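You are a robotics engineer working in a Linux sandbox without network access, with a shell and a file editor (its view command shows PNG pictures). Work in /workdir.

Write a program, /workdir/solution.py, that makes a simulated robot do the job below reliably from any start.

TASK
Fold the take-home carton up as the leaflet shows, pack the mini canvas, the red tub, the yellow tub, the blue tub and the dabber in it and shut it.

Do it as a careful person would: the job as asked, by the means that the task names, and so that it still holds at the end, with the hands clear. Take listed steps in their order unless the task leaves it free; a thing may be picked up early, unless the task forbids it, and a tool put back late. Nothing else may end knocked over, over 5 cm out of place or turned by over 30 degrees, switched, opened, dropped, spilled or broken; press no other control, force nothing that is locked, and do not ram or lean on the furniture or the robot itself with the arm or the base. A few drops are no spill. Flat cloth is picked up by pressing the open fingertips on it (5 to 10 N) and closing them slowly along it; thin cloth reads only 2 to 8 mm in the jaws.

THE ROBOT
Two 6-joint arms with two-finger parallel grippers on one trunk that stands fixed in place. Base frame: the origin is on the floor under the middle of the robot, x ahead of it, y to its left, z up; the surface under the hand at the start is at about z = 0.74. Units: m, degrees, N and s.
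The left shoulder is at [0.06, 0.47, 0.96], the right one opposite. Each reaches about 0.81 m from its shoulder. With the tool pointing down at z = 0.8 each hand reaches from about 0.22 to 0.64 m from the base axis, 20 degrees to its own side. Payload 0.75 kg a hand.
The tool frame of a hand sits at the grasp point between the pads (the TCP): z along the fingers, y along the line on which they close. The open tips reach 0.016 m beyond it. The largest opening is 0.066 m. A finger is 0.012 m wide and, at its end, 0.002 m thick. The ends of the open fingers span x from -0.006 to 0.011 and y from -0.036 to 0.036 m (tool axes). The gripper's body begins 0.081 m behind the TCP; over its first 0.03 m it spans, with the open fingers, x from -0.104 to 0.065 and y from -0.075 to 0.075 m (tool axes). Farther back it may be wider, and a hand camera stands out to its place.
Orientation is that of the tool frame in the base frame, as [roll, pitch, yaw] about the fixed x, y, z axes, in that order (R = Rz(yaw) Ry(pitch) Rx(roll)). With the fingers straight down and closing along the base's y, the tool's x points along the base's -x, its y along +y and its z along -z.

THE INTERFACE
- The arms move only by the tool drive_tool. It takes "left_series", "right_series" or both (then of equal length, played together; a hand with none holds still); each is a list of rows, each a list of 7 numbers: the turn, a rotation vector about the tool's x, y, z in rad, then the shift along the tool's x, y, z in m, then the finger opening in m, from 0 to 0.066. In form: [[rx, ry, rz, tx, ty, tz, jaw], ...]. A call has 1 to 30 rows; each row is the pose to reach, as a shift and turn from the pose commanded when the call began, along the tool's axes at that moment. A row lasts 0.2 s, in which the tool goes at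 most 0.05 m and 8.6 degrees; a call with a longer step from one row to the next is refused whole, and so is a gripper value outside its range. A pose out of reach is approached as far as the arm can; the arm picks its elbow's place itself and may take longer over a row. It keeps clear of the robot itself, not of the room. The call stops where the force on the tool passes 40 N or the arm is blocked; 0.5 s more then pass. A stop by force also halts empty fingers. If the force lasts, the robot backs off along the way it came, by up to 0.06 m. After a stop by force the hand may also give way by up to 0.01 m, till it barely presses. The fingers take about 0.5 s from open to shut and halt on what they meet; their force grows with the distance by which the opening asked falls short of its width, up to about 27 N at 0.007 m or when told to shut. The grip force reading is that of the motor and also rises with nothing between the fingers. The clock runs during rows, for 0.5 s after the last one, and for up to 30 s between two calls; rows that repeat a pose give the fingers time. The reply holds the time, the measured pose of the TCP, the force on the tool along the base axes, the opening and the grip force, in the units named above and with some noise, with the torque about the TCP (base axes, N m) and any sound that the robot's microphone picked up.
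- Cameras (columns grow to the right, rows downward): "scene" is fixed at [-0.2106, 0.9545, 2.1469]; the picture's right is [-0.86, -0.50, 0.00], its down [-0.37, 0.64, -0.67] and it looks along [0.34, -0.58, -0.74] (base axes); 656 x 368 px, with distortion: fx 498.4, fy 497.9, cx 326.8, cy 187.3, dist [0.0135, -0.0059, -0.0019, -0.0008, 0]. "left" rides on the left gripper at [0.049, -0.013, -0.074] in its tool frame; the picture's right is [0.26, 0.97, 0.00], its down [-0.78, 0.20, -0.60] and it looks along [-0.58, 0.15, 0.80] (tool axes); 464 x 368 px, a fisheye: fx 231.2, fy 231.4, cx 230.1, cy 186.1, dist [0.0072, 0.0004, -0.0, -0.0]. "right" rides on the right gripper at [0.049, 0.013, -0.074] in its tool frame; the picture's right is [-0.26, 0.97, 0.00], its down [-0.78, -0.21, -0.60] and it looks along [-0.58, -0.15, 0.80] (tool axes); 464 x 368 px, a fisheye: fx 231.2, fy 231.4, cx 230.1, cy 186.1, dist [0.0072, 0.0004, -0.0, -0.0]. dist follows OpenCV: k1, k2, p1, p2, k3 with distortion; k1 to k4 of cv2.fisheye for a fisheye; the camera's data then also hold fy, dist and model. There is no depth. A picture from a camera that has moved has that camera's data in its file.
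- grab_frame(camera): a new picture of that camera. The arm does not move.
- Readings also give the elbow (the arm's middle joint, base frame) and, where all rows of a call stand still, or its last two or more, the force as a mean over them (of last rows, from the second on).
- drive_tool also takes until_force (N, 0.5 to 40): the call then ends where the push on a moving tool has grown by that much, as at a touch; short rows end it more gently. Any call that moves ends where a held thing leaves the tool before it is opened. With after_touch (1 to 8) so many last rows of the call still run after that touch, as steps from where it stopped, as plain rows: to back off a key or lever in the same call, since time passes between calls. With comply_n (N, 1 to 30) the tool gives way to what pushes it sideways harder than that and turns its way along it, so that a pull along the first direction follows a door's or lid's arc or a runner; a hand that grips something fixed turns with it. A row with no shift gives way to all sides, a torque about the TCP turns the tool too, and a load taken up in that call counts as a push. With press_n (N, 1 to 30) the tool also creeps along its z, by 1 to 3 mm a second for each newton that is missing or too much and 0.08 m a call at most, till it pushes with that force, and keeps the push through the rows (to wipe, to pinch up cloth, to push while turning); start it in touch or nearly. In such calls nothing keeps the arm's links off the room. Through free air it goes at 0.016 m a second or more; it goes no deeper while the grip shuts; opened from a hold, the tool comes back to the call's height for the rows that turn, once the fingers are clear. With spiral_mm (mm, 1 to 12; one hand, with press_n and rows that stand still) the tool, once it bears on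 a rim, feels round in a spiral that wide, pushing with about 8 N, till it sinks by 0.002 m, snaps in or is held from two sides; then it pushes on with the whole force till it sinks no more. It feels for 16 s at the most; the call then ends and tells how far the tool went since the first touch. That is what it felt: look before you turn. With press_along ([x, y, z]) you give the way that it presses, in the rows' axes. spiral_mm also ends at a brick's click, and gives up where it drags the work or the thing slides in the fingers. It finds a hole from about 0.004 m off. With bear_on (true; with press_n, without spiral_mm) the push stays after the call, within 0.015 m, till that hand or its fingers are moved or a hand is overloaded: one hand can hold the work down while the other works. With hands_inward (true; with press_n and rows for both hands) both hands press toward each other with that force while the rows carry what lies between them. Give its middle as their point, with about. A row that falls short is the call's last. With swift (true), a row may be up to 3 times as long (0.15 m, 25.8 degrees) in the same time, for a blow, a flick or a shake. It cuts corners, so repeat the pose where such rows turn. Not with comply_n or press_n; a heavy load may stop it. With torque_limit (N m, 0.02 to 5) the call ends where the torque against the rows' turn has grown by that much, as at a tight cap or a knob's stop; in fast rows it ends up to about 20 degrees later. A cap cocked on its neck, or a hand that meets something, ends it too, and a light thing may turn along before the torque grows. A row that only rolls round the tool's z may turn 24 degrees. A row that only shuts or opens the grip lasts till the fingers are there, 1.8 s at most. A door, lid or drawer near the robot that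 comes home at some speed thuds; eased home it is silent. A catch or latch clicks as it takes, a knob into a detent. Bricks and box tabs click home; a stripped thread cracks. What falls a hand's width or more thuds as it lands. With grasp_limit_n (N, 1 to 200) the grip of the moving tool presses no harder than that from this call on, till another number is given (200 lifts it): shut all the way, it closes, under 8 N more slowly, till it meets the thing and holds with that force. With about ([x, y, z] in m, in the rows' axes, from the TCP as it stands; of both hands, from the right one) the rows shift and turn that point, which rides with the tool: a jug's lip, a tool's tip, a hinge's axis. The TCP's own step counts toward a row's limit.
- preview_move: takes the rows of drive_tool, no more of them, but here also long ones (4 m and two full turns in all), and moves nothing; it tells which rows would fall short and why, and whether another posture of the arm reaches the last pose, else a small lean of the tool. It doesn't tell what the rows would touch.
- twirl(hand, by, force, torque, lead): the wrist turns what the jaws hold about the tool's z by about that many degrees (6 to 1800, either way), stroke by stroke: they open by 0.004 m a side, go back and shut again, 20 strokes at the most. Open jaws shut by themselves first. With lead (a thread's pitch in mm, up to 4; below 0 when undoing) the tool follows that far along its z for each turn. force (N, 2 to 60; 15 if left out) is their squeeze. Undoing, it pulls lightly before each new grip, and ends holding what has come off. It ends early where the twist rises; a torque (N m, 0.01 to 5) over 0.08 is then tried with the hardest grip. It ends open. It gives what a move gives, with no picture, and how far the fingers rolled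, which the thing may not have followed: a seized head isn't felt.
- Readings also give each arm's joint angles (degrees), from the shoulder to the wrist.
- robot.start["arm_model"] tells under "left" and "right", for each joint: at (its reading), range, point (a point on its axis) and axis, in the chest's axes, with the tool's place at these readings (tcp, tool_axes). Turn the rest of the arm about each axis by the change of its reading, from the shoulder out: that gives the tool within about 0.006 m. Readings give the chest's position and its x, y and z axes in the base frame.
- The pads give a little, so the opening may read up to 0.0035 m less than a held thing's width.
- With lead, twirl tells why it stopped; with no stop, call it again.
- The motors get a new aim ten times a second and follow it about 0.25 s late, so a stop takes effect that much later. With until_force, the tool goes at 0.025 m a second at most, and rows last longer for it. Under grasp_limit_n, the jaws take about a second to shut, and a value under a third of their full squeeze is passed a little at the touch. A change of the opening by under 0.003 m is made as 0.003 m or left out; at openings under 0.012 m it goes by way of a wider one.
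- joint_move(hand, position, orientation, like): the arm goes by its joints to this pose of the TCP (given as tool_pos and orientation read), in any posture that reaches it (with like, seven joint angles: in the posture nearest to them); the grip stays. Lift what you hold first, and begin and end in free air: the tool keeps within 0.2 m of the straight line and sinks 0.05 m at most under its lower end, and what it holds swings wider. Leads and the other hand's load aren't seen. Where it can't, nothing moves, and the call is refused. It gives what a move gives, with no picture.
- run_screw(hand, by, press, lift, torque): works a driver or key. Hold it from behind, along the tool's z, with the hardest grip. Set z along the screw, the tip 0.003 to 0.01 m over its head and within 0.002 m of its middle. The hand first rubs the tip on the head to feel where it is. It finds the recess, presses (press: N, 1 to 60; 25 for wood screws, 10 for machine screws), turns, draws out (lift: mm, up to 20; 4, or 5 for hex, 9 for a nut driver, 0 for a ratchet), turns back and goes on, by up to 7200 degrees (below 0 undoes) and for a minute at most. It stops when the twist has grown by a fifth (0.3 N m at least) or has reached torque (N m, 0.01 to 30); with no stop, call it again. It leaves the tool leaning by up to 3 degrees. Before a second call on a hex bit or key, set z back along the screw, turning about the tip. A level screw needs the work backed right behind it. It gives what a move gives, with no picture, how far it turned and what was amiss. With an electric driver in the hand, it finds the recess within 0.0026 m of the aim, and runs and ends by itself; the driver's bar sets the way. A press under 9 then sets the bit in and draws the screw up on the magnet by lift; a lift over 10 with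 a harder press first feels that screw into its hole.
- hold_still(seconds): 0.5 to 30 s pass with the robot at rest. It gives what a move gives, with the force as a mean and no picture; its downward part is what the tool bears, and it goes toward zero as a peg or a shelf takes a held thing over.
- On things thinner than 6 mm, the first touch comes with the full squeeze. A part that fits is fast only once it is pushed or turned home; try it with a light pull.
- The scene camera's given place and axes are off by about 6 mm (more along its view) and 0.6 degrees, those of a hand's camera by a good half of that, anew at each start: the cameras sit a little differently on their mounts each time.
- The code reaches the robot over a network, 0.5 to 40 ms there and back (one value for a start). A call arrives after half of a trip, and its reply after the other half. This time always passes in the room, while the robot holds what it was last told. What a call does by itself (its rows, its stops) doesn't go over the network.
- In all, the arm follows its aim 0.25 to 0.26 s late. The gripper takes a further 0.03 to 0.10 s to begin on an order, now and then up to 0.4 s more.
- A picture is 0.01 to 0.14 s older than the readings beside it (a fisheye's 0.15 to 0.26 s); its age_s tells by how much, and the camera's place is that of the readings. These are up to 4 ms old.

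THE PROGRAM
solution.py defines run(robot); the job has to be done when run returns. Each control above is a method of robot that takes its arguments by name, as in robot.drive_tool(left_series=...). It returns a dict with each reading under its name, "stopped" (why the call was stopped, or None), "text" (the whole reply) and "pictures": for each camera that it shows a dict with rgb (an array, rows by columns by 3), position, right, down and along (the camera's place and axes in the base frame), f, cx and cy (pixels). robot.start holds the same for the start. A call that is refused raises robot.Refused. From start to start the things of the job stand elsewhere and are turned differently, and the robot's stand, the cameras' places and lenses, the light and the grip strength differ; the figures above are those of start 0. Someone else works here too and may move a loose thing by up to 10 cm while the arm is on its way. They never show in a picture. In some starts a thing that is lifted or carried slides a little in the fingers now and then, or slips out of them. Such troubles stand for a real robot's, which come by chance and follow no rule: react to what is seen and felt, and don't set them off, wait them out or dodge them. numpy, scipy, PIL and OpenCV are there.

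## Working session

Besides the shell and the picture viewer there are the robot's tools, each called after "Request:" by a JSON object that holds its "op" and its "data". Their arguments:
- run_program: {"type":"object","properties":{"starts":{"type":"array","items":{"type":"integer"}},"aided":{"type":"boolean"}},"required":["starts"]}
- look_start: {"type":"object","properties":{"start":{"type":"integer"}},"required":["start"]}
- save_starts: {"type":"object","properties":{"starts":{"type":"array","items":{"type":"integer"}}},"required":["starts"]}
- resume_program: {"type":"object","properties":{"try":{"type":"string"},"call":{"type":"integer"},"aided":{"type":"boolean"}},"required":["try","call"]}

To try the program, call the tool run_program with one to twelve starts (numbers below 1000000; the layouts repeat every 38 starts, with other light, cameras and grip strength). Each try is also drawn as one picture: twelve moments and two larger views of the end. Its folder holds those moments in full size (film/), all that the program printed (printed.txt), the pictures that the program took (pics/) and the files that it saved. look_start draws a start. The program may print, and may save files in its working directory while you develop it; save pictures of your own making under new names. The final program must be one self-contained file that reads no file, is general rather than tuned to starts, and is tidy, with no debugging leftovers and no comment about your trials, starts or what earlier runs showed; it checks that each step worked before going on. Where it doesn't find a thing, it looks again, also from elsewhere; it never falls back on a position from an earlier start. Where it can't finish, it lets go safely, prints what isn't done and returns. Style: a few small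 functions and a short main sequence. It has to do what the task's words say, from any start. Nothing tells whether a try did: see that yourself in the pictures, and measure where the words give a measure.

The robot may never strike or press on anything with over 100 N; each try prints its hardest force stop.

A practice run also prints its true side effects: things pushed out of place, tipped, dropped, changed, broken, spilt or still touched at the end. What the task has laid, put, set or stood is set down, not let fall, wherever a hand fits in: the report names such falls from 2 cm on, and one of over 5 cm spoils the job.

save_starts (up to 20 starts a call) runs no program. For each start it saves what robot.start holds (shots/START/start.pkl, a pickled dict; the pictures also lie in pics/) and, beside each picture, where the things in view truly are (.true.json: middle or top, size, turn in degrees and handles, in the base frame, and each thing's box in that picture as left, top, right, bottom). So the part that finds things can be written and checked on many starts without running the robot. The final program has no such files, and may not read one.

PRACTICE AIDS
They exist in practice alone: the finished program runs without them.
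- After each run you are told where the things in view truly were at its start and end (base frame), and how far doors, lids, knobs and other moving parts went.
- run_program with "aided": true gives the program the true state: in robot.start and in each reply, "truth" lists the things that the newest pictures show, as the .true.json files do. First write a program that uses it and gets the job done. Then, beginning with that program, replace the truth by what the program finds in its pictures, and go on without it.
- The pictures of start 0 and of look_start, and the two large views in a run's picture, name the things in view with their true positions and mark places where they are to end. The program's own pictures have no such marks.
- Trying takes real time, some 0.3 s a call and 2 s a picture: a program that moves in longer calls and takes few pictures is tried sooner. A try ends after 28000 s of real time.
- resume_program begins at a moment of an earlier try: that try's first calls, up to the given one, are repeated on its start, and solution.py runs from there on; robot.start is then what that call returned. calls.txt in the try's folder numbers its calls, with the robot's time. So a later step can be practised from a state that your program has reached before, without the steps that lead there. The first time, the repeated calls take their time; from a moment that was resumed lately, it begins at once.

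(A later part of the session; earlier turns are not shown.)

```bash
cd /workdir; ls; ls dev sim scratch | head -150; wc -l dev/act10.py dev/j1.py dev/rig2.py dev/lab1.py dev/geo1.py dev/cam0.py dev/model0.py dev/kin0.py dev/track0.py; cat b.sh r.sh f.sh
```

```text
__pycache__
b.sh
dev
f.sh
pics
r.sh
runs
scratch
shots
sim
solution.py
start0
dev:
act1.py
act10.py
act2.py
act3.py
act4.py
act5.py
act6.py
act7.py
act8.py
act9.py
cam0.py
core0.py
e1.py
e2.py
e3.py
e4.py
e5.py
e6.py
e7.py
e8.py
e9.py
f1.py
f2.py
f3.py
f4.py
f5.py
f6.py
f7.py
f8.py
g1.py
g2.py
g3.py
g4.py
g5.py
g6.py
geo1.py
h1.py
h2.py
i0.py
i1.py
i2.py
i3.py
j1.py
k1.py
k2.py
kin0.py
lab0.py
lab1.py
model0.py
p1.py
p2.py
p3.py
p4.py
rig1.py
rig2.py
track0.py

scratch:
a.png
armfit.py
armfit2.py
b.png
batch0.txt
batch1.txt
batch2.txt
batch3.txt
batch4.txt
batch5.txt
bundle.py
edge.py
fing.py
fing2.py
flatfit.py
geo.py
l.png
lay.py
lib.py
lv.py
m.png
meanblank.npy
o1.txt
out1.txt
r.png
rd.py
rect.py
t.py
top.py
v.py
w.py
why.py
zoom.py

sim:
batch.py
feas.py
go.py
sim.py
states.py
  396 dev/act10.py
   66 dev/j1.py
  147 dev/rig2.py
   92 dev/lab1.py
   20 dev/geo1.py
   32 dev/cam0.py
   50 dev/model0.py
   25 dev/kin0.py
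  141 dev/track0.py
  969 total
#!/bin/bash
cd /workdir/dev; cat geo1.py cam0.py model0.py kin0.py track0.py rig2.py lab1.py "$@" > ../solution.py; echo 'OPT={}' >> ../solution.py; python3 -m py_compile ../solution.py
#!/bin/bash
# r.sh try call files...
T=$1; N=$2; shift 2; /workdir/b.sh "$@"
python3 - <<PY
import pickle,glob
S=pickle.load(open(sorted(glob.glob('/workdir/runs/$T*'))[-1]+'/states.pkl','rb'))
open('/workdir/solution.py','a').write('\nRESUME=($N,%r)\n'%S[$N])
PY
#!/bin/bash
grep -v -e '^ see' -e '^  *[lr]:' -e '^ *$' -e ' lay t' -e 'back t' "$@" | cut -c1-165
```

```bash
cd /workdir; cat dev/act10.py
```

```text
BULK = np.array([(0, y, -92, 23) for y in (-56, -28, 0, 28, 56)] + [(-76, 0, -120, 33), (-35, 0, -120, 33), (42, -10, -88, 24), (42, 10, -88, 24), (0, 0, -160, 36), (0, 0, -200, 40)]) / 1000
CREASE_MOMENT = 170.
PARK = {h: pose(aim(-Z, Y), [0.33, 0.33 * k, 0.93]) for h, k in (('left', 1), ('right', -1))}
STILL = np.zeros(3)
SPAN = dict(side=48.5, front=48.2, top=6.8, inner=44.6, back=48., lid=183.2, wing=40.6, flap=38.7)

def other(h): return HANDS[h == 'left']
def raised(T, mm): return pose(T[:3, :3], T[:3, 3] + Z * mm / 1000)
def rest_after(angle): return 0.6 * (angle - 14)
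def moment(angle, rest=0.): return CREASE_MOMENT * np.clip((angle - rest) / (14 + max(rest, 0) / 1.5), 0, 1)
def way(angle): return np.exp(1j * np.radians(angle))

def reach_of(rig, name):
    """The length in mm and the slope of the line from a crease to the free edge that it carries."""
    angles = rig.belief.angles(); chain = ['front', 'top', 'inner']
    chain = chain[chain.index(name):] if name in chain else [name]
    end = sum(SPAN[n.rstrip('LR')] * np.exp(1j * np.radians(a)) for n, a in zip(chain, np.cumsum([angles[n] for n in chain])))
    return abs(end), np.angle(end, deg=True)

def comfort(h, poses):
    """How many degrees the arm has left to its nearest limit on its way through these poses."""
    q = np.unwrap([solve(h, T)[0] for T in poses], period=360, axis=0).T
    return np.min([70 - q[1], (q[2] - 25) / 2, q[4] - 12, 126 - q[4], (175 - abs(q[3])) / 2, (175 - abs(q[5])) / 2])

def balls(h, T):
    """Spheres (centre, radius) that cover a gripper and its forearm."""
    elbow, wrist = chain(h, solve(h, T)[0])[1][2:4]
    return np.vstack([apply(T, BULK[:, :3]), np.linspace(elbow, wrist, 6)[:-1]]), np.r_[BULK[:, 3], [0.04] * 5]

def room(h, T, panels=(), beside=()):
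    """The least distance in mm from an arm to the table, the robot's stand, the carton and the other arm."""
    c, r = balls(h, T); gaps = [c[:, 2] - TABLE_Z, np.hypot(np.clip(c[:, 0] - 0.175, 0, 1), np.clip(c[:, 2] - 0.825, 0, 1))]
    for F, (m, k) in zip(panels, itertools.cycle(HULLS)):
        p = apply(inv(F), c); gaps.append(np.hypot(np.clip((p[:, :2] @ m.T - k).max(1), 0, None), p[:, 2]))
    gaps += [(np.linalg.norm(c[:, None] - c2, axis=2) - r2).min(1) - 0.015 for c2, r2 in beside]
    return 1000 * (np.min(gaps, 0) - r).min()

class Stance:
    """A hand astride a crease. Places are in mm: x outward from the crease, y along it, z up from the parent panel."""
    yaw = 0.
    def __init__(s, rig, hand, name, along, lean, tilt, side):
        s.rig, s.hand, s.name, s.along, s.lean, s.tilt, s.side = rig, hand, name, along, lean, tilt, side
    def locate(s, panels=None):
        parent, point, axis, _ = PANELS[s.name]; out = np.cross(Z, axis)
        F = (s.rig.belief.frames() if panels is None else panels)[NAMES.index(parent)]
        s.frame = F @ pose(np.column_stack([out, np.cross(Z, out), Z]), point + abs(axis) * s.along / 1000 + Z * CARD / 2)
        return s
    def axes(s, tilt=0.): return rot(Z, -np.clip(s.lean, -s.yaw, s.yaw)) @ rot(Y, -s.tilt - tilt) @ rot(X, s.lean) @ aim(-Z, s.side * X)
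    def row(s, finger, x, z, gap, tilt=0., push=STILL, y=0., jaw=None):
        """Puts the inner (-1) or outer (1) fingertip at a place; tilt leans the wrist inward."""
        R = s.axes(tilt); corner = TIP + [-0.0049 * np.clip(R[2, 0] * 12, -1, 1), finger * s.side * gap / 2000, 0]
        return s.frame @ pose(R, np.array([x, y, z]) / 1000 - R @ corner), max(0, gap if jaw is None else jaw) / 1000, s.frame[:3, :3] @ push
    def bulge(s, finger, toward, depth, tilt=0.):
        """How far the finger's last stretch stands out from its tip in a direction."""
        R = s.axes(tilt); foot = 3.7 - 4.9 * np.clip(R[2, 0] * 12, -1, 1)
        hull = [(x - foot, finger * s.side * y, -d) for d in (0, depth) for x in (-1.2 - .346 * d, 8.6 + .209 * d) for y in (.092 * d, 2.2 + .406 * d)]
        return (hull @ R.T @ toward).max()
    def look(s, tag=''):
        s.rig.see(s.hand, tag); s.locate(); return reach_of(s.rig, s.name)[1]
    def approach(s, row, height=40):
        s.rig.travel({s.hand: raised(row[0], height)}, {s.hand: row[1]})
    def enter(s, row):
        s.rig.drive({s.hand: [row]}); s.rig.settle({s.hand: row[0]}, 0.002, 1)

def some(rows, n=6): return [rows[k][0] for k in np.unique(np.linspace(0, len(rows) - 1, n).round().astype(int))]

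def choose(rig, name, path, hand, alongs, tilts=(0,), leans=(-30, -18, -8, 8, 18, 30), beside=(), cost=0.12, later=None):
    """The stance in which this path leaves the arm the most play; earlier tilts and places are preferred."""
    panels = rig.belief.frames(); best = -np.inf, None; beside = [balls(other(hand), T) for T in beside]
    hurdles = [rig.belief.carton() @ F for F in fold({**rig.belief.angles(), **(later or {})}).values()]
    for along, tilt, lean, side in itertools.product(alongs, tilts, leans, (1, -1)):
        stance = Stance(rig, hand, name, along, lean, tilt, side).locate(panels); poses = some(path(stance))
        price = cost * abs(lean) + min(2, 20 * cost) * tilts.index(tilt) + abs(along - alongs[0]) / 20 + abs(solve(hand, poses[0])[0] - rig.arm[hand].q).max() / 100
        play = comfort(hand, poses); score = min(15, play, 4 * play - 9) - price
        if score > best[0]: score = min(score, *(room(hand, T, hurdles, beside) / 2 - price for T in poses))
        if score > best[0]: best = score, stance
    best[1].score = best[0]
    st = best[1]; print(f' stance {name} {st.hand} along {st.along} lean {st.lean} tilt {st.tilt} side {st.side} score {best[0]:.1f} comfort {comfort(hand, some(path(st))):.0f} room {min(room(hand, T, hurdles, beside) for T in some(path(st))):.0f}', *([[round(room(hand, T, *k)) for T in some(path(st))] for k in ((), (hurdles,), ((), beside))] + [solve(hand, T)[0].round().astype(int).tolist() for T in some(path(st), 2)] if best[0] < 0 else [])) #dev
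    return best[1]

def rim(length, angle):
    """The outer corner of a flap's free edge."""
    return np.array([length * cosd(angle) + 1.4 * sind(angle), length * sind(angle) - 1.4 - 1.4 * cosd(angle)])

def pair(rig, name, path, hand, alongs, hold, hold_tilts=(0, 15, -15, 30, -30, 42, -42), later=None, **ranges):
    """Stances for the working hand and for the one that holds the carton down; hold is a crease, places along it and a distance inside it."""
    inside = hold[2] if callable(hold[2]) else lambda st: hold[2]
    spot = lambda st: [st.row(1, -inside(st), 0, 0)]
    holding = lambda beside: choose(rig, hold[0], spot, other(hand), hold[1], hold_tilts, (-42, -30, -15, 0, 15, 30, 42), beside, 0.03, later)
    holder = holding(())
    for _ in range(2):
        worker = choose(rig, name, path, hand, alongs, beside=some(spot(holder)), **ranges); holder = holding(some(path(worker)))
        if worker.score > 5: break
    if OPT.get('score'): raise Scored(worker.score, holder.score) #dev
    return worker, Holder(holder, inside(holder))
class Scored(Exception): pass #dev

def bear(rig, rows, reading):
    """Presses the way that these rows push till each arm's force reading is about that."""
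    force = {h: max(2, np.linalg.norm(rig.arm[h].push)) for h in rows}
    for _ in range(4):
        more = {h: np.clip(0.6 * (reading - np.linalg.norm(rig.arm[h].force)), -3, min(7, 22 - force[h])) for h in rows}
        if max(map(abs, more.values())) < 1.5: break
        force = {h: force[h] + more[h] for h in rows}
        rig.drive({h: [(*row[:2], force[h] * unit(row[2]))] for h, row in rows.items()})
    print('  bears', *[f'{force[h]:.1f} reads {rig.arm[h].force.round(0)}' for h in rows]) #dev
    return force

class Holder:
    """One hand's fingertips, pressing the carton down on the table."""
    def __init__(s, stance, inside):
        s.stance, s.rig, s.hand, s.inside = stance, stance.rig, stance.hand, inside
        s.stance.approach(s.row(), 70); s.stance.look('hold')
        s.rig.drive({s.hand: [s.row(35), s.row(8), s.row(0, 4)]}, grasp_limit_n=200)
        s.force = bear(s.rig, {s.hand: s.row(0, 1)}, 27)[s.hand]
    def row(s, height=0., force=0., push=STILL): return s.stance.row(1, -s.inside, height, 0)[:2] + (-force * Z - 0.55 * push * [1, 1, 0],)
    def lift(s): s.rig.drive({s.hand: [s.row(0, 2), s.row(10), s.row(70)]})
    def work(s, rows, every=99, tag='', **options):
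        """Drives the other hand under load, a few rows at a time, and braces the carton against it."""
        hand = other(s.hand); arm = s.rig.arm[hand]
        every = min(every, OPT.get('every', 99)) #dev
        for k in range(0, len(rows), every):
            if k and np.linalg.norm(arm.force) < 22: arm.catch_up(0.7, 3)
            s.rig.drive({hand: rows[k:k + every], s.hand: [s.row(0, s.force, r[2]) for r in rows[k:k + every]]}, **options)
            if OPT.get('log'): s.rig.snap(hand); s.rig.state(tag, hand, s.hand) #dev
        arm.trim[:] = 0

def steps(start, end, size): return np.linspace(start, end, int(abs(end - start) / size) + 2)

def moved(move, row, push=STILL): return move @ row[0], row[1], move[:3, :3] @ row[2] + push

def slide(rig, target):
    """Puts a fingertip into each of the flat blank's two notches and takes it over the table between them."""
    def row(st, across, height, squeeze=0., press=0.):
        return st.row(0, np.interp(across, [104, 121], [55, 63]), height, 0, y=-st.end * (across - 121), push=np.array([0, st.end * squeeze, -press]))
    move = target @ inv(rig.belief.carton()); st, beside = {}, ()
    for hand, end in (('left', 1), ('right', -1)):
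        path = lambda s: [moved(m, s.row(0, 60, 0, 0)) for m in (np.eye(4), move)]
        st[hand] = choose(rig, 'back', path, hand, [121 * end], (0, -12 * end, -24 * end, -34 * end), (-30, -15, 0, 15, 30), beside, 0.08)
        st[hand].end, beside = end, some(path(st[hand]))
    if OPT.get('score'): raise Scored(*[s.score for s in st.values()]) #dev
    rig.travel({h: row(s, 121, 50)[0] for h, s in st.items()}, dict.fromkeys(HANDS, 0))
    for s in st.values(): s.look('slide')
    move = target @ inv(rig.belief.carton())
    rig.drive({h: [row(s, 121, 10)] for h, s in st.items()}, grasp_limit_n=200); rig.settle({h: row(s, 121, 10)[0] for h, s in st.items()}, 0.003, 1)
    rig.drive({h: [row(s, 121, -2.8, 0, 1), row(s, 112, -2.8, 1, 2), row(s, 104, -2.8, 2, 2)] for h, s in st.items()})
    drag = {h: unit((move @ rig.wanted(h) - rig.wanted(h))[:3, 3]) for h in st}
    rig.drive({h: [moved(move, row(s, 104, -2.8, 2, 2), drag[h])] for h, s in st.items()}, step=0.012, turn=2.5)
    if SIM: rig.snap('left'); rig.state('moved', 'left'); rig.state('moved', 'right') #dev
    rig.drive({h: [moved(move, row(s, *at)) for at in ((108, -1), (116, 4), (116, 50))] for h, s in st.items()})
    st['left'].look('slid')
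    rig.state(f'slid to {target[:2, 3]}', 'left') #dev

def grip_row(st, radius, angle, gap=0., clear=0.):
    p = (radius + clear) * way(angle); return st.row(0, p.real, p.imag - 1.4, gap, angle - 90)

def carry(rig, target):
    """Takes the carton by a standing wall and draws it over the table."""
    def path(st):
        angle = rig.belief.angles()[st.name]; move = target @ inv(rig.belief.carton()); held = grip_row(st, 26, angle)
        lifted = lambda m: moved(pose(np.eye(3), 0.003 * Z) @ m, held)
        return [grip_row(st, 26, angle, 30)], [held] * 2, [lifted(np.eye(4)), lifted(move), moved(move, held)], [moved(move, grip_row(st, 26, angle, 30, c)) for c in (0, 50)]
    walls = [n for n in ('sideL', 'sideR') if rig.belief.angles()[n] > 55]
    st = max((choose(rig, n, lambda s: sum(path(s), []), h, [along], cost=0.05) for n in walls for h, along in (('right', 20), ('left', 45))), key=lambda s: s.score)
    if OPT.get('score'): raise Scored(st.score) #dev
    st.approach(path(st)[0][0]); st.look('carry'); first, grip, over, off = path(st); st.enter(first[0])
    rig.drive({st.hand: grip}, grasp_limit_n=16); rig.drive({st.hand: over}, step=0.015, turn=3); rig.drive({st.hand: off}); st.look('carried')
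    rig.state(f'carried to {target[:2, 3]}', st.hand) #dev

def swung(rig, name, row, angle, share=1., held=None):
    """A row carried round a crease that lies on the table; the hand turns about its fingertip by a share of the angle."""
    C = rig.belief.carton(); point, axis = apply(C, PANELS[name][1]), C[:3, :3] @ PANELS[name][2]; held = apply(row[0], TIP) if held is None else held
    turn, part = rot(axis, angle), rot(axis, angle * share)
    return pose(part @ row[0][:3, :3], point + turn @ (held - point) + part @ (row[0][:3, 3] - held)), row[1], turn @ row[2]

def scoop_row(st, length, start, angle, inward=0., down=0., back=0., lift=0.):
    """The outer finger's pad against a flap's cut edge, the tip a little below it."""
    overlap = max(min(13, rim(length, max(0, start))[1] + 2.8), np.interp(angle, [42, 72], [0, 13])); x, z = rim(length, max(0, angle))
    return st.row(1, x + back + overlap * np.tan(np.radians(max(-12, angle - 90))), z - overlap + lift, 62, push=np.array([-inward, 0, -down]))

def tip_up(rig, name, edge, hand, alongs, hold, top=36, share=.5, force=5.):
    """Holds a flap flat and lifts the blank's opposite edge by friction, which starts that flap's crease."""
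    length, start = reach_of(rig, edge); arm = rig.arm[hand]
    def arc(st, angles, push):
        row = scoop_row(st, length, start, start, push)
        return [swung(rig, name, row, -a, share, apply(row[0], TIP + [0, st.side * 0.031, 0])) for a in angles]
    st, holder = pair(rig, edge, lambda s: arc(s, (0, top / 2, top), 0), hand, alongs, hold, tilts=(-7,), leans=(-16, -8, 0, 8, 16), cost=0.8)
    at = lambda *a, **k: scoop_row(st, length, start, start, *a, **k)
    st.approach(at(back=5, lift=5)); start = st.look('tip')
    st.enter(at(back=6, lift=5)); start = st.look('low'); st.enter(at(back=5, lift=4))
    holder.work([at(0, 1, 4), at(0, 2, -1), at(force + 1, 2), at(force + 1, 2)]); push = force + 1
    msg = f'TIP {name} lean {st.lean} F{force} sh{share} g{arm.grip}' #dev
    for angles in np.array_split(np.r_[0, .5, 1, 2, np.arange(4, top + 1, 4)], 3):
        push += np.clip(0.8 * (force - arm.grip), -2, 2.5); holder.work(arc(st, angles, push))
        rig.snap(hand); msg += f" [{angles[-1]:.0f}: {rig.truth[name]['now']} g{arm.grip}]" #dev
        if arm.grip < 1: break
    else: holder.work(arc(st, np.linspace(top - 6, 8, 4), .7 * push))
    holder.work([(raised(rig.wanted(hand), 3 if k else 0) + pose(np.zeros((3, 3)), st.frame[:3, 0] * 0.012) - np.diag([0, 0, 0, 1]), arm.jaw, STILL) for k in (0, 1)])
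    holder.lift(); rig.drive({hand: [at(back=8, lift=45)]}); st.look('tipped')
    print(msg, '->', rig.truth[name]['now'], rig.truth['carton']['centre'], rig.truth['carton']['yaw']) #dev

def rock(rig, name, handle, hand, alongs, hold, top=38, share=1.):
    """Holds a panel flat and tips the rest of the carton up by a standing flap, which starts that panel's crease."""
    def path(st):
        angle = rig.belief.angles()[handle]; held = grip_row(st, 24, angle)
        arc = lambda *angles: [swung(rig, name, held, -a, share) for a in angles]
        return [grip_row(st, 24, angle, 30)], [held] * 2, arc(*np.linspace(5, top, 6), top * .7, top * .35), arc(4, 0) + [grip_row(st, 24, angle, 30), grip_row(st, 24, angle, 30, 50)]
    st, holder = pair(rig, handle, lambda s: sum(path(s), []), hand, alongs, hold, leans=(-30, -18, -8, 8, 18, 30), hold_tilts=(0, -15, 15))
    st.approach(path(st)[0][0]); st.look('rock'); first, grip, up, down = path(st); st.enter(first[0])
    holder.work(grip, grasp_limit_n=12, tag='grip'); holder.work(up, 99, 'rock'); holder.lift()
    rig.drive({st.hand: down}); st.look('rocked')
    rig.state('rocked', st.hand) #dev

def scoop(rig, name, hand, alongs, hold):
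    """Gets under a started flap's edge and stands it up."""
    length, start = reach_of(rig, name); arm = rig.arm[hand]
    st, holder = pair(rig, name, lambda s: [scoop_row(s, length, 0, a) for a in (0, 45, 100)], hand, alongs, hold, tilts=(-7,), leans=(-25, -16, -8, 0, 8, 16, 25), cost=0.3)
    at = lambda *a, **k: scoop_row(st, length, start, *a, **k)
    st.approach(at(start, back=5, lift=5)); start = st.look('scoop')
    for attempt in range(3):
        if start > 38: break
        push = np.interp(start, [2, 20], [8.5, 5]); down = 1.5 * (start < 12)
        st.enter(at(start, back=6, lift=4))
        holder.work([at(start, 0, down, 4), at(start, 0, down, -1), at(start, push, down), at(start, push, down)])
        g0 = arm.grip #dev
        holder.work([at(start + a, push) for a in (2, 5, 9, 13, 17, 22)]); g1 = arm.grip
        if arm.grip > 0.8:
            holder.work([at(a, np.interp(a, [22, 45, 70], [push, .7 * push, 3.5])) for a in steps(start + 28, 100, 7)], 6)
            holder.work([st.row(1, 12, length, 62), st.row(1, 25, length + 14, 62), st.row(1, length + 8, length + 10, 62)])
        else: holder.work([at(start + 30, 0, 0, 4), at(start + 20, 0, 0, 14, 3)])
        before, start = start, st.look('scooped')
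        t = rig.truth['carton']; print(f'SCOOP {st.name} lean {st.lean} F{push:.0f} g{g0} {g1} {before:.1f} -> {start:.1f}', t['centre'][:2], t['yaw']) #dev
    holder.lift()

def lay_path(st, length, start, top):
    """The back of the shut fingers bears on a flap's edge and presses it right over."""
    def at(angle, load=1., back=0., lift=0.):
        tilt = np.clip((angle - 80) / 2, max(st.tilt, -12), 18); face = max(angle, 112 + tilt); overlap = np.interp(angle, [90, 130], [17, 9])
        p = (length - 1.4j) * way(angle) - overlap * way(face) + 2.2 * sind(face)
        force = load * moment(angle, start) / length / cosd(face - angle) * np.interp(angle, [125, 135], [1, 1.25])
        return st.row(-1, p.real + back, p.imag - 1.4 + lift, 0, tilt - st.tilt, force * np.array([-sind(face), 0, cosd(face)]))
    return [at(start, 0, 9, 22), at(start, 0, 8)], [at(a) for a in steps(start, top, 11)] + [at(top)], [at(130, .4), at(95, 0), at(85, 0, 6, 35)]

def lay(rig, name, hand, alongs, top, hold):
    """Folds a raised flap right over, so that it springs back to about upright; a side takes both hands for the last of it."""
    length, start = reach_of(rig, name); both = name.startswith('side')
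    st, holder = pair(rig, name, lambda s: lay_path(s, length, 50, top)[1], hand, alongs, hold, tilts=(-10, 0))
    st.approach(lay_path(st, length, start, top)[0][0], 5); first, over, back = lay_path(st, length, st.look('lay'), top); st.enter(first[1])
    holder.work(over, 4, 'lay')
    if both:
        st.look('over'); holder.stance.locate(); slant = np.array([-.3, 0, -1]); on = lambda z: holder.stance.row(1, -38, z, 0, push=slant)
        rig.state('over', hand) #dev
        holder.work([lay_path(st, length, start, a)[1][-1] for a in (148, 155)])
        down = {hand: st.row(-1, -36, 14, 0, 18 - st.tilt, slant)}
        bear(rig, down, 32); rig.snap(hand); rig.state('one', hand) #dev
        rig.drive({holder.hand: [holder.row(0, 2), holder.row(15), holder.row(38), on(38), on(24)]})
        down[holder.hand] = on(12)
        for reading in (27, 33):
            bear(rig, down, reading); rig.snap(hand); rig.state('two', hand) #dev
        rig.drive({holder.hand: [on(14), on(45), holder.row(45), holder.row(8), holder.row(0, holder.force)], hand: [(*down[hand][:2], 7 * down[hand][2])] * 5})
    holder.work(back); st.look('laid')
    rig.state('laid', st.hand) #dev
    holder.lift()

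def ear_path(st, end, wall, start, tight, height=21):
    """The inner finger walks an ear round its crease, then the jaws press it flat on the side wall."""
    up, out, on = np.array([cosd(wall), 0, sind(wall)]), np.array([sind(wall), 0, -cosd(wall)]), end * Y
    def at(angle, load=1., gap=None, lift=0.):
        radius = np.interp(angle, [0, 70, 130], [47, 39, 37]); face = cosd(angle) * out + sind(angle) * on
        p = (height + lift) * up + radius * (cosd(angle) * on - sind(angle) * out) + face * (1.4 + st.bulge(-1, -face, 44 - height))
        force = -load * 0.3 * moment(angle, start) / radius * (face if angle < 95 else on * 1.3)
        return st.row(-1, p[0], p[2] - 1.4, gap or np.clip(4 - p @ out + np.interp(angle, [70, 110], [15, 0]), 12, 66), push=force, y=p[1])
    p = height * up - 5 * out; gap = 7 if tight else 16.5; shut = st.row(-1, p[0] + 7 - gap, p[2] - 1.4, gap, y=-31 * end, jaw=0 if tight else gap)
    around = [at(a) for a in np.linspace(start, 135, int((135 - start) / 13) + 2)]
    return [at(start - 14, 0)] + around, [shut, shut], [at(135, .7), at(110, .3), at(80, 0), at(75, 0, lift=40)]

def fold_ear(rig, name, hand):
    side = 'side' + name[-1]; along = 93.3 * (1 if name[0] == 'b' else -1); end = np.sign(along) * (1 if name[-1] == 'R' else -1)
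    path = lambda s: ear_path(s, end, rig.belief.angles()[side], rig.belief.angles()[name], name[0] == 'b')
    prop = lambda s: 1.4 + s.bulge(1, X, 46 / cosd(s.lean)) - 47 * cosd(84)
    st, holder = pair(rig, side, lambda s: sum(path(s)[:2], []), hand, [along], (side, [-k * along for k in (.6, .4, .8)], prop), (0, -15, 12), tilts=(-15, -8, 0), leans=(-42, -30, -18, -8, 8, 18, 30, 42))
    st.approach(path(st)[0][0]); st.look('ear'); around, pinch, back = path(st); st.enter(around[0])
    holder.work(around[1:], 6, name); holder.work(pinch, tag='pinch', grasp_limit_n=16)
    for _ in range(3):
        if rig.arm[hand].gap > pinch[0][1] + 0.002 and rig.arm[hand].grip < 12: holder.work(pinch, tag='pinch')
    holder.work(back, tag='back'); st.look('eared')
    rig.state('eared', st.hand) #dev
    holder.lift()

def lip_point(name, wall, lip, short, off=0.):
    """A place short of the inner wall's or the lid's end, as outward + i upward from the wall's foot."""
    top, length = (SPAN['top'], SPAN['inner']) if name == 'front' else (0, SPAN['lid'])
    return SPAN[name] * way(wall) + top * way(wall + lip / 2) + (length - short - 1j * off) * way(wall + lip)

def front_angles(rig):
    angles = rig.belief.angles(); return angles['front'], angles['top'] + angles['inner']


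def lip_row(st, wall, lip, overlap, tilt, gap, inward, down, back=0.):
    """The inner fingertip on the outside of the inner wall; the outer one by gap behind the front wall, or beside it."""
    face = 112 + tilt; edge = lip_point(st.name, wall, lip, 0, 1.4)
    slope = max(wall + lip, face); p = edge - min(overlap, (edge.imag - 2) / max(sind(slope), 0.01)) * way(slope) + back
    gap = 0 if gap < 0 else np.clip(gap + (1.4 + (p * way(-wall)).imag) / sind(wall - tilt), 0, 64)
    return st.row(-1, p.real, p.imag - 1.4, gap, tilt, np.array([-inward, 0, -down]))

#        wall, lip, overlap, tilt, gap, inward, down
ROLL = [(30, 12, 16, -38, -1, 0, 0), (44, 26, 16, -38, -1, 1, 0), (54, 42, 16, -42, -1, 1.5, 0), (60, 60, 16, -48, -1, 2, 1), (62, 72, 15, -50, 8, 2, 1),
        (72, 64, 14, -52, 0, 3, 1), (82, 56, 13, -54, 0, 3, 1), (89, 52, 13, -54, 0, 3, 1), (90, 65, 16, -46, 0, 2, 3), (89, 80, 19, -38, 0, 0, 4), (88, 92, 24, -30, 0, 0, 5),
        (89, 108, 25, -18, 0, 0, 7), (90, 125, 17, -6, 0, 1, 6)]
def roll_path(st, wall, lip):
    """The inner finger turns the lip over, the outer one stands the wall up, and the inner one rolls the lip down inside and hooks its edge."""
    if lip < 60:
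        rows = [lip_row(st, *r) for r in [(wall, lip, 16, -38, -1, 0, 0, back) for back in (10, 0)] + [r for r in ROLL if r[0] + r[1] > min(wall + lip + 10, 125)]]
    else:
        behind = [(27 - 5j) * way(wall) + 40 * way(45), (27 - 5j) * way(wall)] + [(27 - 1.4j) * way(w) for w in (68, 80, 90)]
        rows = [st.row(1, p.real, p.imag, 66, -45, -push * X) for p, push in zip(behind, (0, 0, 3, 5, 6.5))] + [lip_row(st, 90, lip + more, 34, -48, 0, 6, down) for more, down in ((-14, 0), (5, 7))]
        rows += [lip_row(st, *r) for r in ROLL[-2:]]
    return rows + [st.row(-1, -29.6, z, 31, push=np.array([-1, 0, -down]), jaw=30) for z, down in ((20, 6), (10, 6), (1, 4), (0, 3))]

def roll_front(rig, hand):
    arm = rig.arm[hand]; path = lambda s: roll_path(s, *front_angles(rig))
    st, holder = pair(rig, 'front', path, hand, [0], ('front', [0, -20, 20, -40, 40], 150), leans=(-18, -8, 0, 8))
    st.approach(path(st)[0]); st.look('front')
    over = path(st); st.enter(over[0]); astride = lambda z, gap, down=0, jaw=None: st.row(0, -3.4, z, gap, push=-down * Z, jaw=jaw)
    holder.work(over[1:], 2, 'over')
    squeeze = lambda jaw: holder.work([st.row(1, 1.4, 0, max(9.6, arm.gap * 1000 - 3), push=-2 * Z, jaw=jaw)] * 2, tag=f'jaw {jaw:.1f}', grasp_limit_n=200)
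    holder.work([st.row(1, 1.4, 0, jaw, push=-2 * Z) for jaw in (25, 20, 16)], tag='pinch')
    while arm.gap > 0.0091 and arm.jaw > 0.002: squeeze(arm.jaw * 1000 - 3.1)
    tight = min(8.6, arm.gap * 1000)
    for more in OPT.get('wig', (0.4, -2.8, 0.4)): squeeze(tight + more)
    holder.work([astride(0, 14, 2), astride(0, 24, 2), astride(4, 24), astride(50, 30), astride(80, 40)], tag='up'); st.look('up')
    if sum(front_angles(rig)) > 255:
        st.enter(astride(58, 0)); holder.work([astride(49, 0, 4)], tag='touch'); bear(rig, {hand: astride(48, 0, 1)}, 30)
        rig.snap(hand); rig.state('pressed', st.hand) #dev
        holder.work([astride(50, 0), astride(85, 0)], tag='back'); st.look('rolled')
    rig.state('rolled', st.hand) #dev
    holder.lift()

def lift_lid(rig, top=62):
    """Takes the near wing and lifts the lid by it, so that it stays off the table."""
    def path(st):
        angle = rig.belief.angles()['wingL']; held = grip_row(st, 20, angle)
        arc = lambda *angles: [swung(rig, 'back', held, a, .6) for a in angles]
        return [grip_row(st, 20, angle, 30)], [held] * 2, arc(*np.linspace(5, top, 9), top * .7, top * .4), [swung(rig, 'back', grip_row(st, 20, angle, 30, c), top * .4, .6) for c in (0, 0, 50)]
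    st, holder = pair(rig, 'wingL', lambda s: sum(path(s), []), 'left', [190], ('sideL', [-30, -10], 91), later=dict(back=90, lid=45), leans=(-25, -15, 15, 25))
    st.approach(path(st)[0][0]); st.look('lid'); first, grip, up, off = path(st); st.enter(first[0])
    holder.work(grip, grasp_limit_n=10, tag='grip'); holder.work(up, 99, 'lid'); holder.work(off); st.look('lifted')
    rig.state('lifted', st.hand) #dev
    return holder

RAISE = [(30, 20, 22, -45, -1, .5, 0), (55, 12, 22, -45, -1, .5, 0), (72, 10, 30, -48, -1, .5, 0), (78, 10, 100, -50, -1, .5, 0)]
UPRIGHT = [(78, 5, 160, -55, -1, 1, 0), (78, 0, 197, -55, -1, 2, 0), (90, 0, 197, -55, -1, 4, 0)]
SHUT = [(88, 12, 100, -50, -1, 1.5, 0), (88, 28, 100, -48, -1, 1.5, .5), (88, 42, 100, -45, -1, 1.2, 1), (88, 55, 100, -42, -1, 1, 1.3), (87, 66, 100, -40, -1, .8, 1.6), (86, 76, 100, -38, -1, .5, 1.8)]
def lid_angles(rig): return [rig.belief.angles()[n] for n in ('back', 'lid')]

def lid_path(st, rest):
    """The shut fingers get under the lid's end, raise it, and slide down its outside."""
    wall, lid = lid_angles(st.rig)
    return [lip_row(st, *r) for r in [(wall, lid, 22, -45, -1, 0, 0, back) for back in (18, 0)] + [r for r in RAISE + rest if r[0] + r[1] > wall + lid + 8]]

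def raise_back(rig, holder):
    st = choose(rig, 'back', lambda s: lid_path(s, UPRIGHT), 'left', [0], leans=(-30, -18, -8, 0, 8, 18, 30), beside=[holder.row()[0]], later=dict(back=90, lid=90))
    rig.travel({st.hand: raised(lid_path(st, [])[0][0], 50)}, {st.hand: 0}); st.look('back'); rows = lid_path(st, UPRIGHT); st.enter(rows[0])
    holder.work(rows[1:], 3, 'raise'); holder.work([rows[-3], st.row(-1, 130, 70, 0, -55), st.row(-1, 230, 140, 0, -45), st.row(-1, 230, 200, 0, -35)]); st.look('raised')
    rig.state('raised', st.hand) #dev
    holder.lift()

def shut(rig):
    stop = lambda s, x=1.4, z=38, push=0: s.row(1, x, z, 0, -45, push * -X)
    front = choose(rig, 'front', lambda s: [stop(s), s.row(1, -25, 52, 0, -30)], 'right', [0], leans=(-18, -8, 0, 8, 18))
    st = choose(rig, 'back', lambda s: lid_path(s, SHUT), 'left', [0], leans=(-30, -18, -8, 0, 8, 18, 30), later=dict(back=90, lid=90))
    front.approach(stop(front, 8)); front.look('stop'); front.enter(stop(front, 6)); front.enter(stop(front, 2.5))
    rig.travel({st.hand: raised(lid_path(st, [])[0][0], 50)}, {st.hand: 0})
    st.look('back'); rows = lid_path(st, SHUT); st.enter(rows[0])
    for k in range(1, len(rows), 2):
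        rig.drive({st.hand: rows[k:k + 2], front.hand: [stop(front, 2, push=.5)] * len(rows[k:k + 2])}); rig.arm[st.hand].catch_up(.4, 1)
        rig.see('right', 'shut'); rig.state('shut', 'left', 'right') #dev
    lid = 76; on_lid = lambda lid, down=1.8: lip_row(st, 86, lid, 100, -38, -1, 0, down)
    for _ in range(3):
        short = 165 - sum(lid_angles(rig))
        if short < 1.5: break
        lid += min(short, 5); rig.drive({st.hand: [on_lid(lid)]}); rig.see('right', 'lower')
        rig.state('lower', 'left', 'right') #dev
    mark(rig, 'over') #dev
    for a, b in (([stop(front, 10), stop(front, 8, 70), stop(front, -4, 70), stop(front, -13, 69, .5)], 0), ([stop(front, -12, 60, .5)] * 2, 7), ([stop(front, 10, 66)], 7)):
        rig.drive({front.hand: a, st.hand: [on_lid(lid + b)] * len(a)})
        rig.see('right', 'tuck'); rig.state('tuck', 'right', 'left') #dev
    last = on_lid(lid + 13, 3)
    for a in ([front.row(1, 10, 100, 0, -35), front.row(1, -22, 95, 0, -30)], [front.row(1, -22, 49, 0, -30, -3 * Z)], [front.row(1, -22, 48, 0, -30, -9 * Z)], [front.row(1, -22, 48, 0, -30, -15 * Z)]):
        rig.drive({front.hand: a, st.hand: [last] * len(a)})
        rig.snap('right'); rig.state('press', 'right', 'left') #dev
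    mark(rig, 'pressed') #dev
    rig.drive({st.hand: [st.row(-1, -80, 65, 0, -38), st.row(-1, 60, 120, 0, -38)]})
    rig.snap('left'); rig.state('left off', 'left') #dev
    rig.drive({front.hand: [front.row(1, -22, 58, 0, -30), front.row(1, 30, 110, 0, -30)]})
    rig.snap('right'); rig.state('right off', 'right') #dev
```

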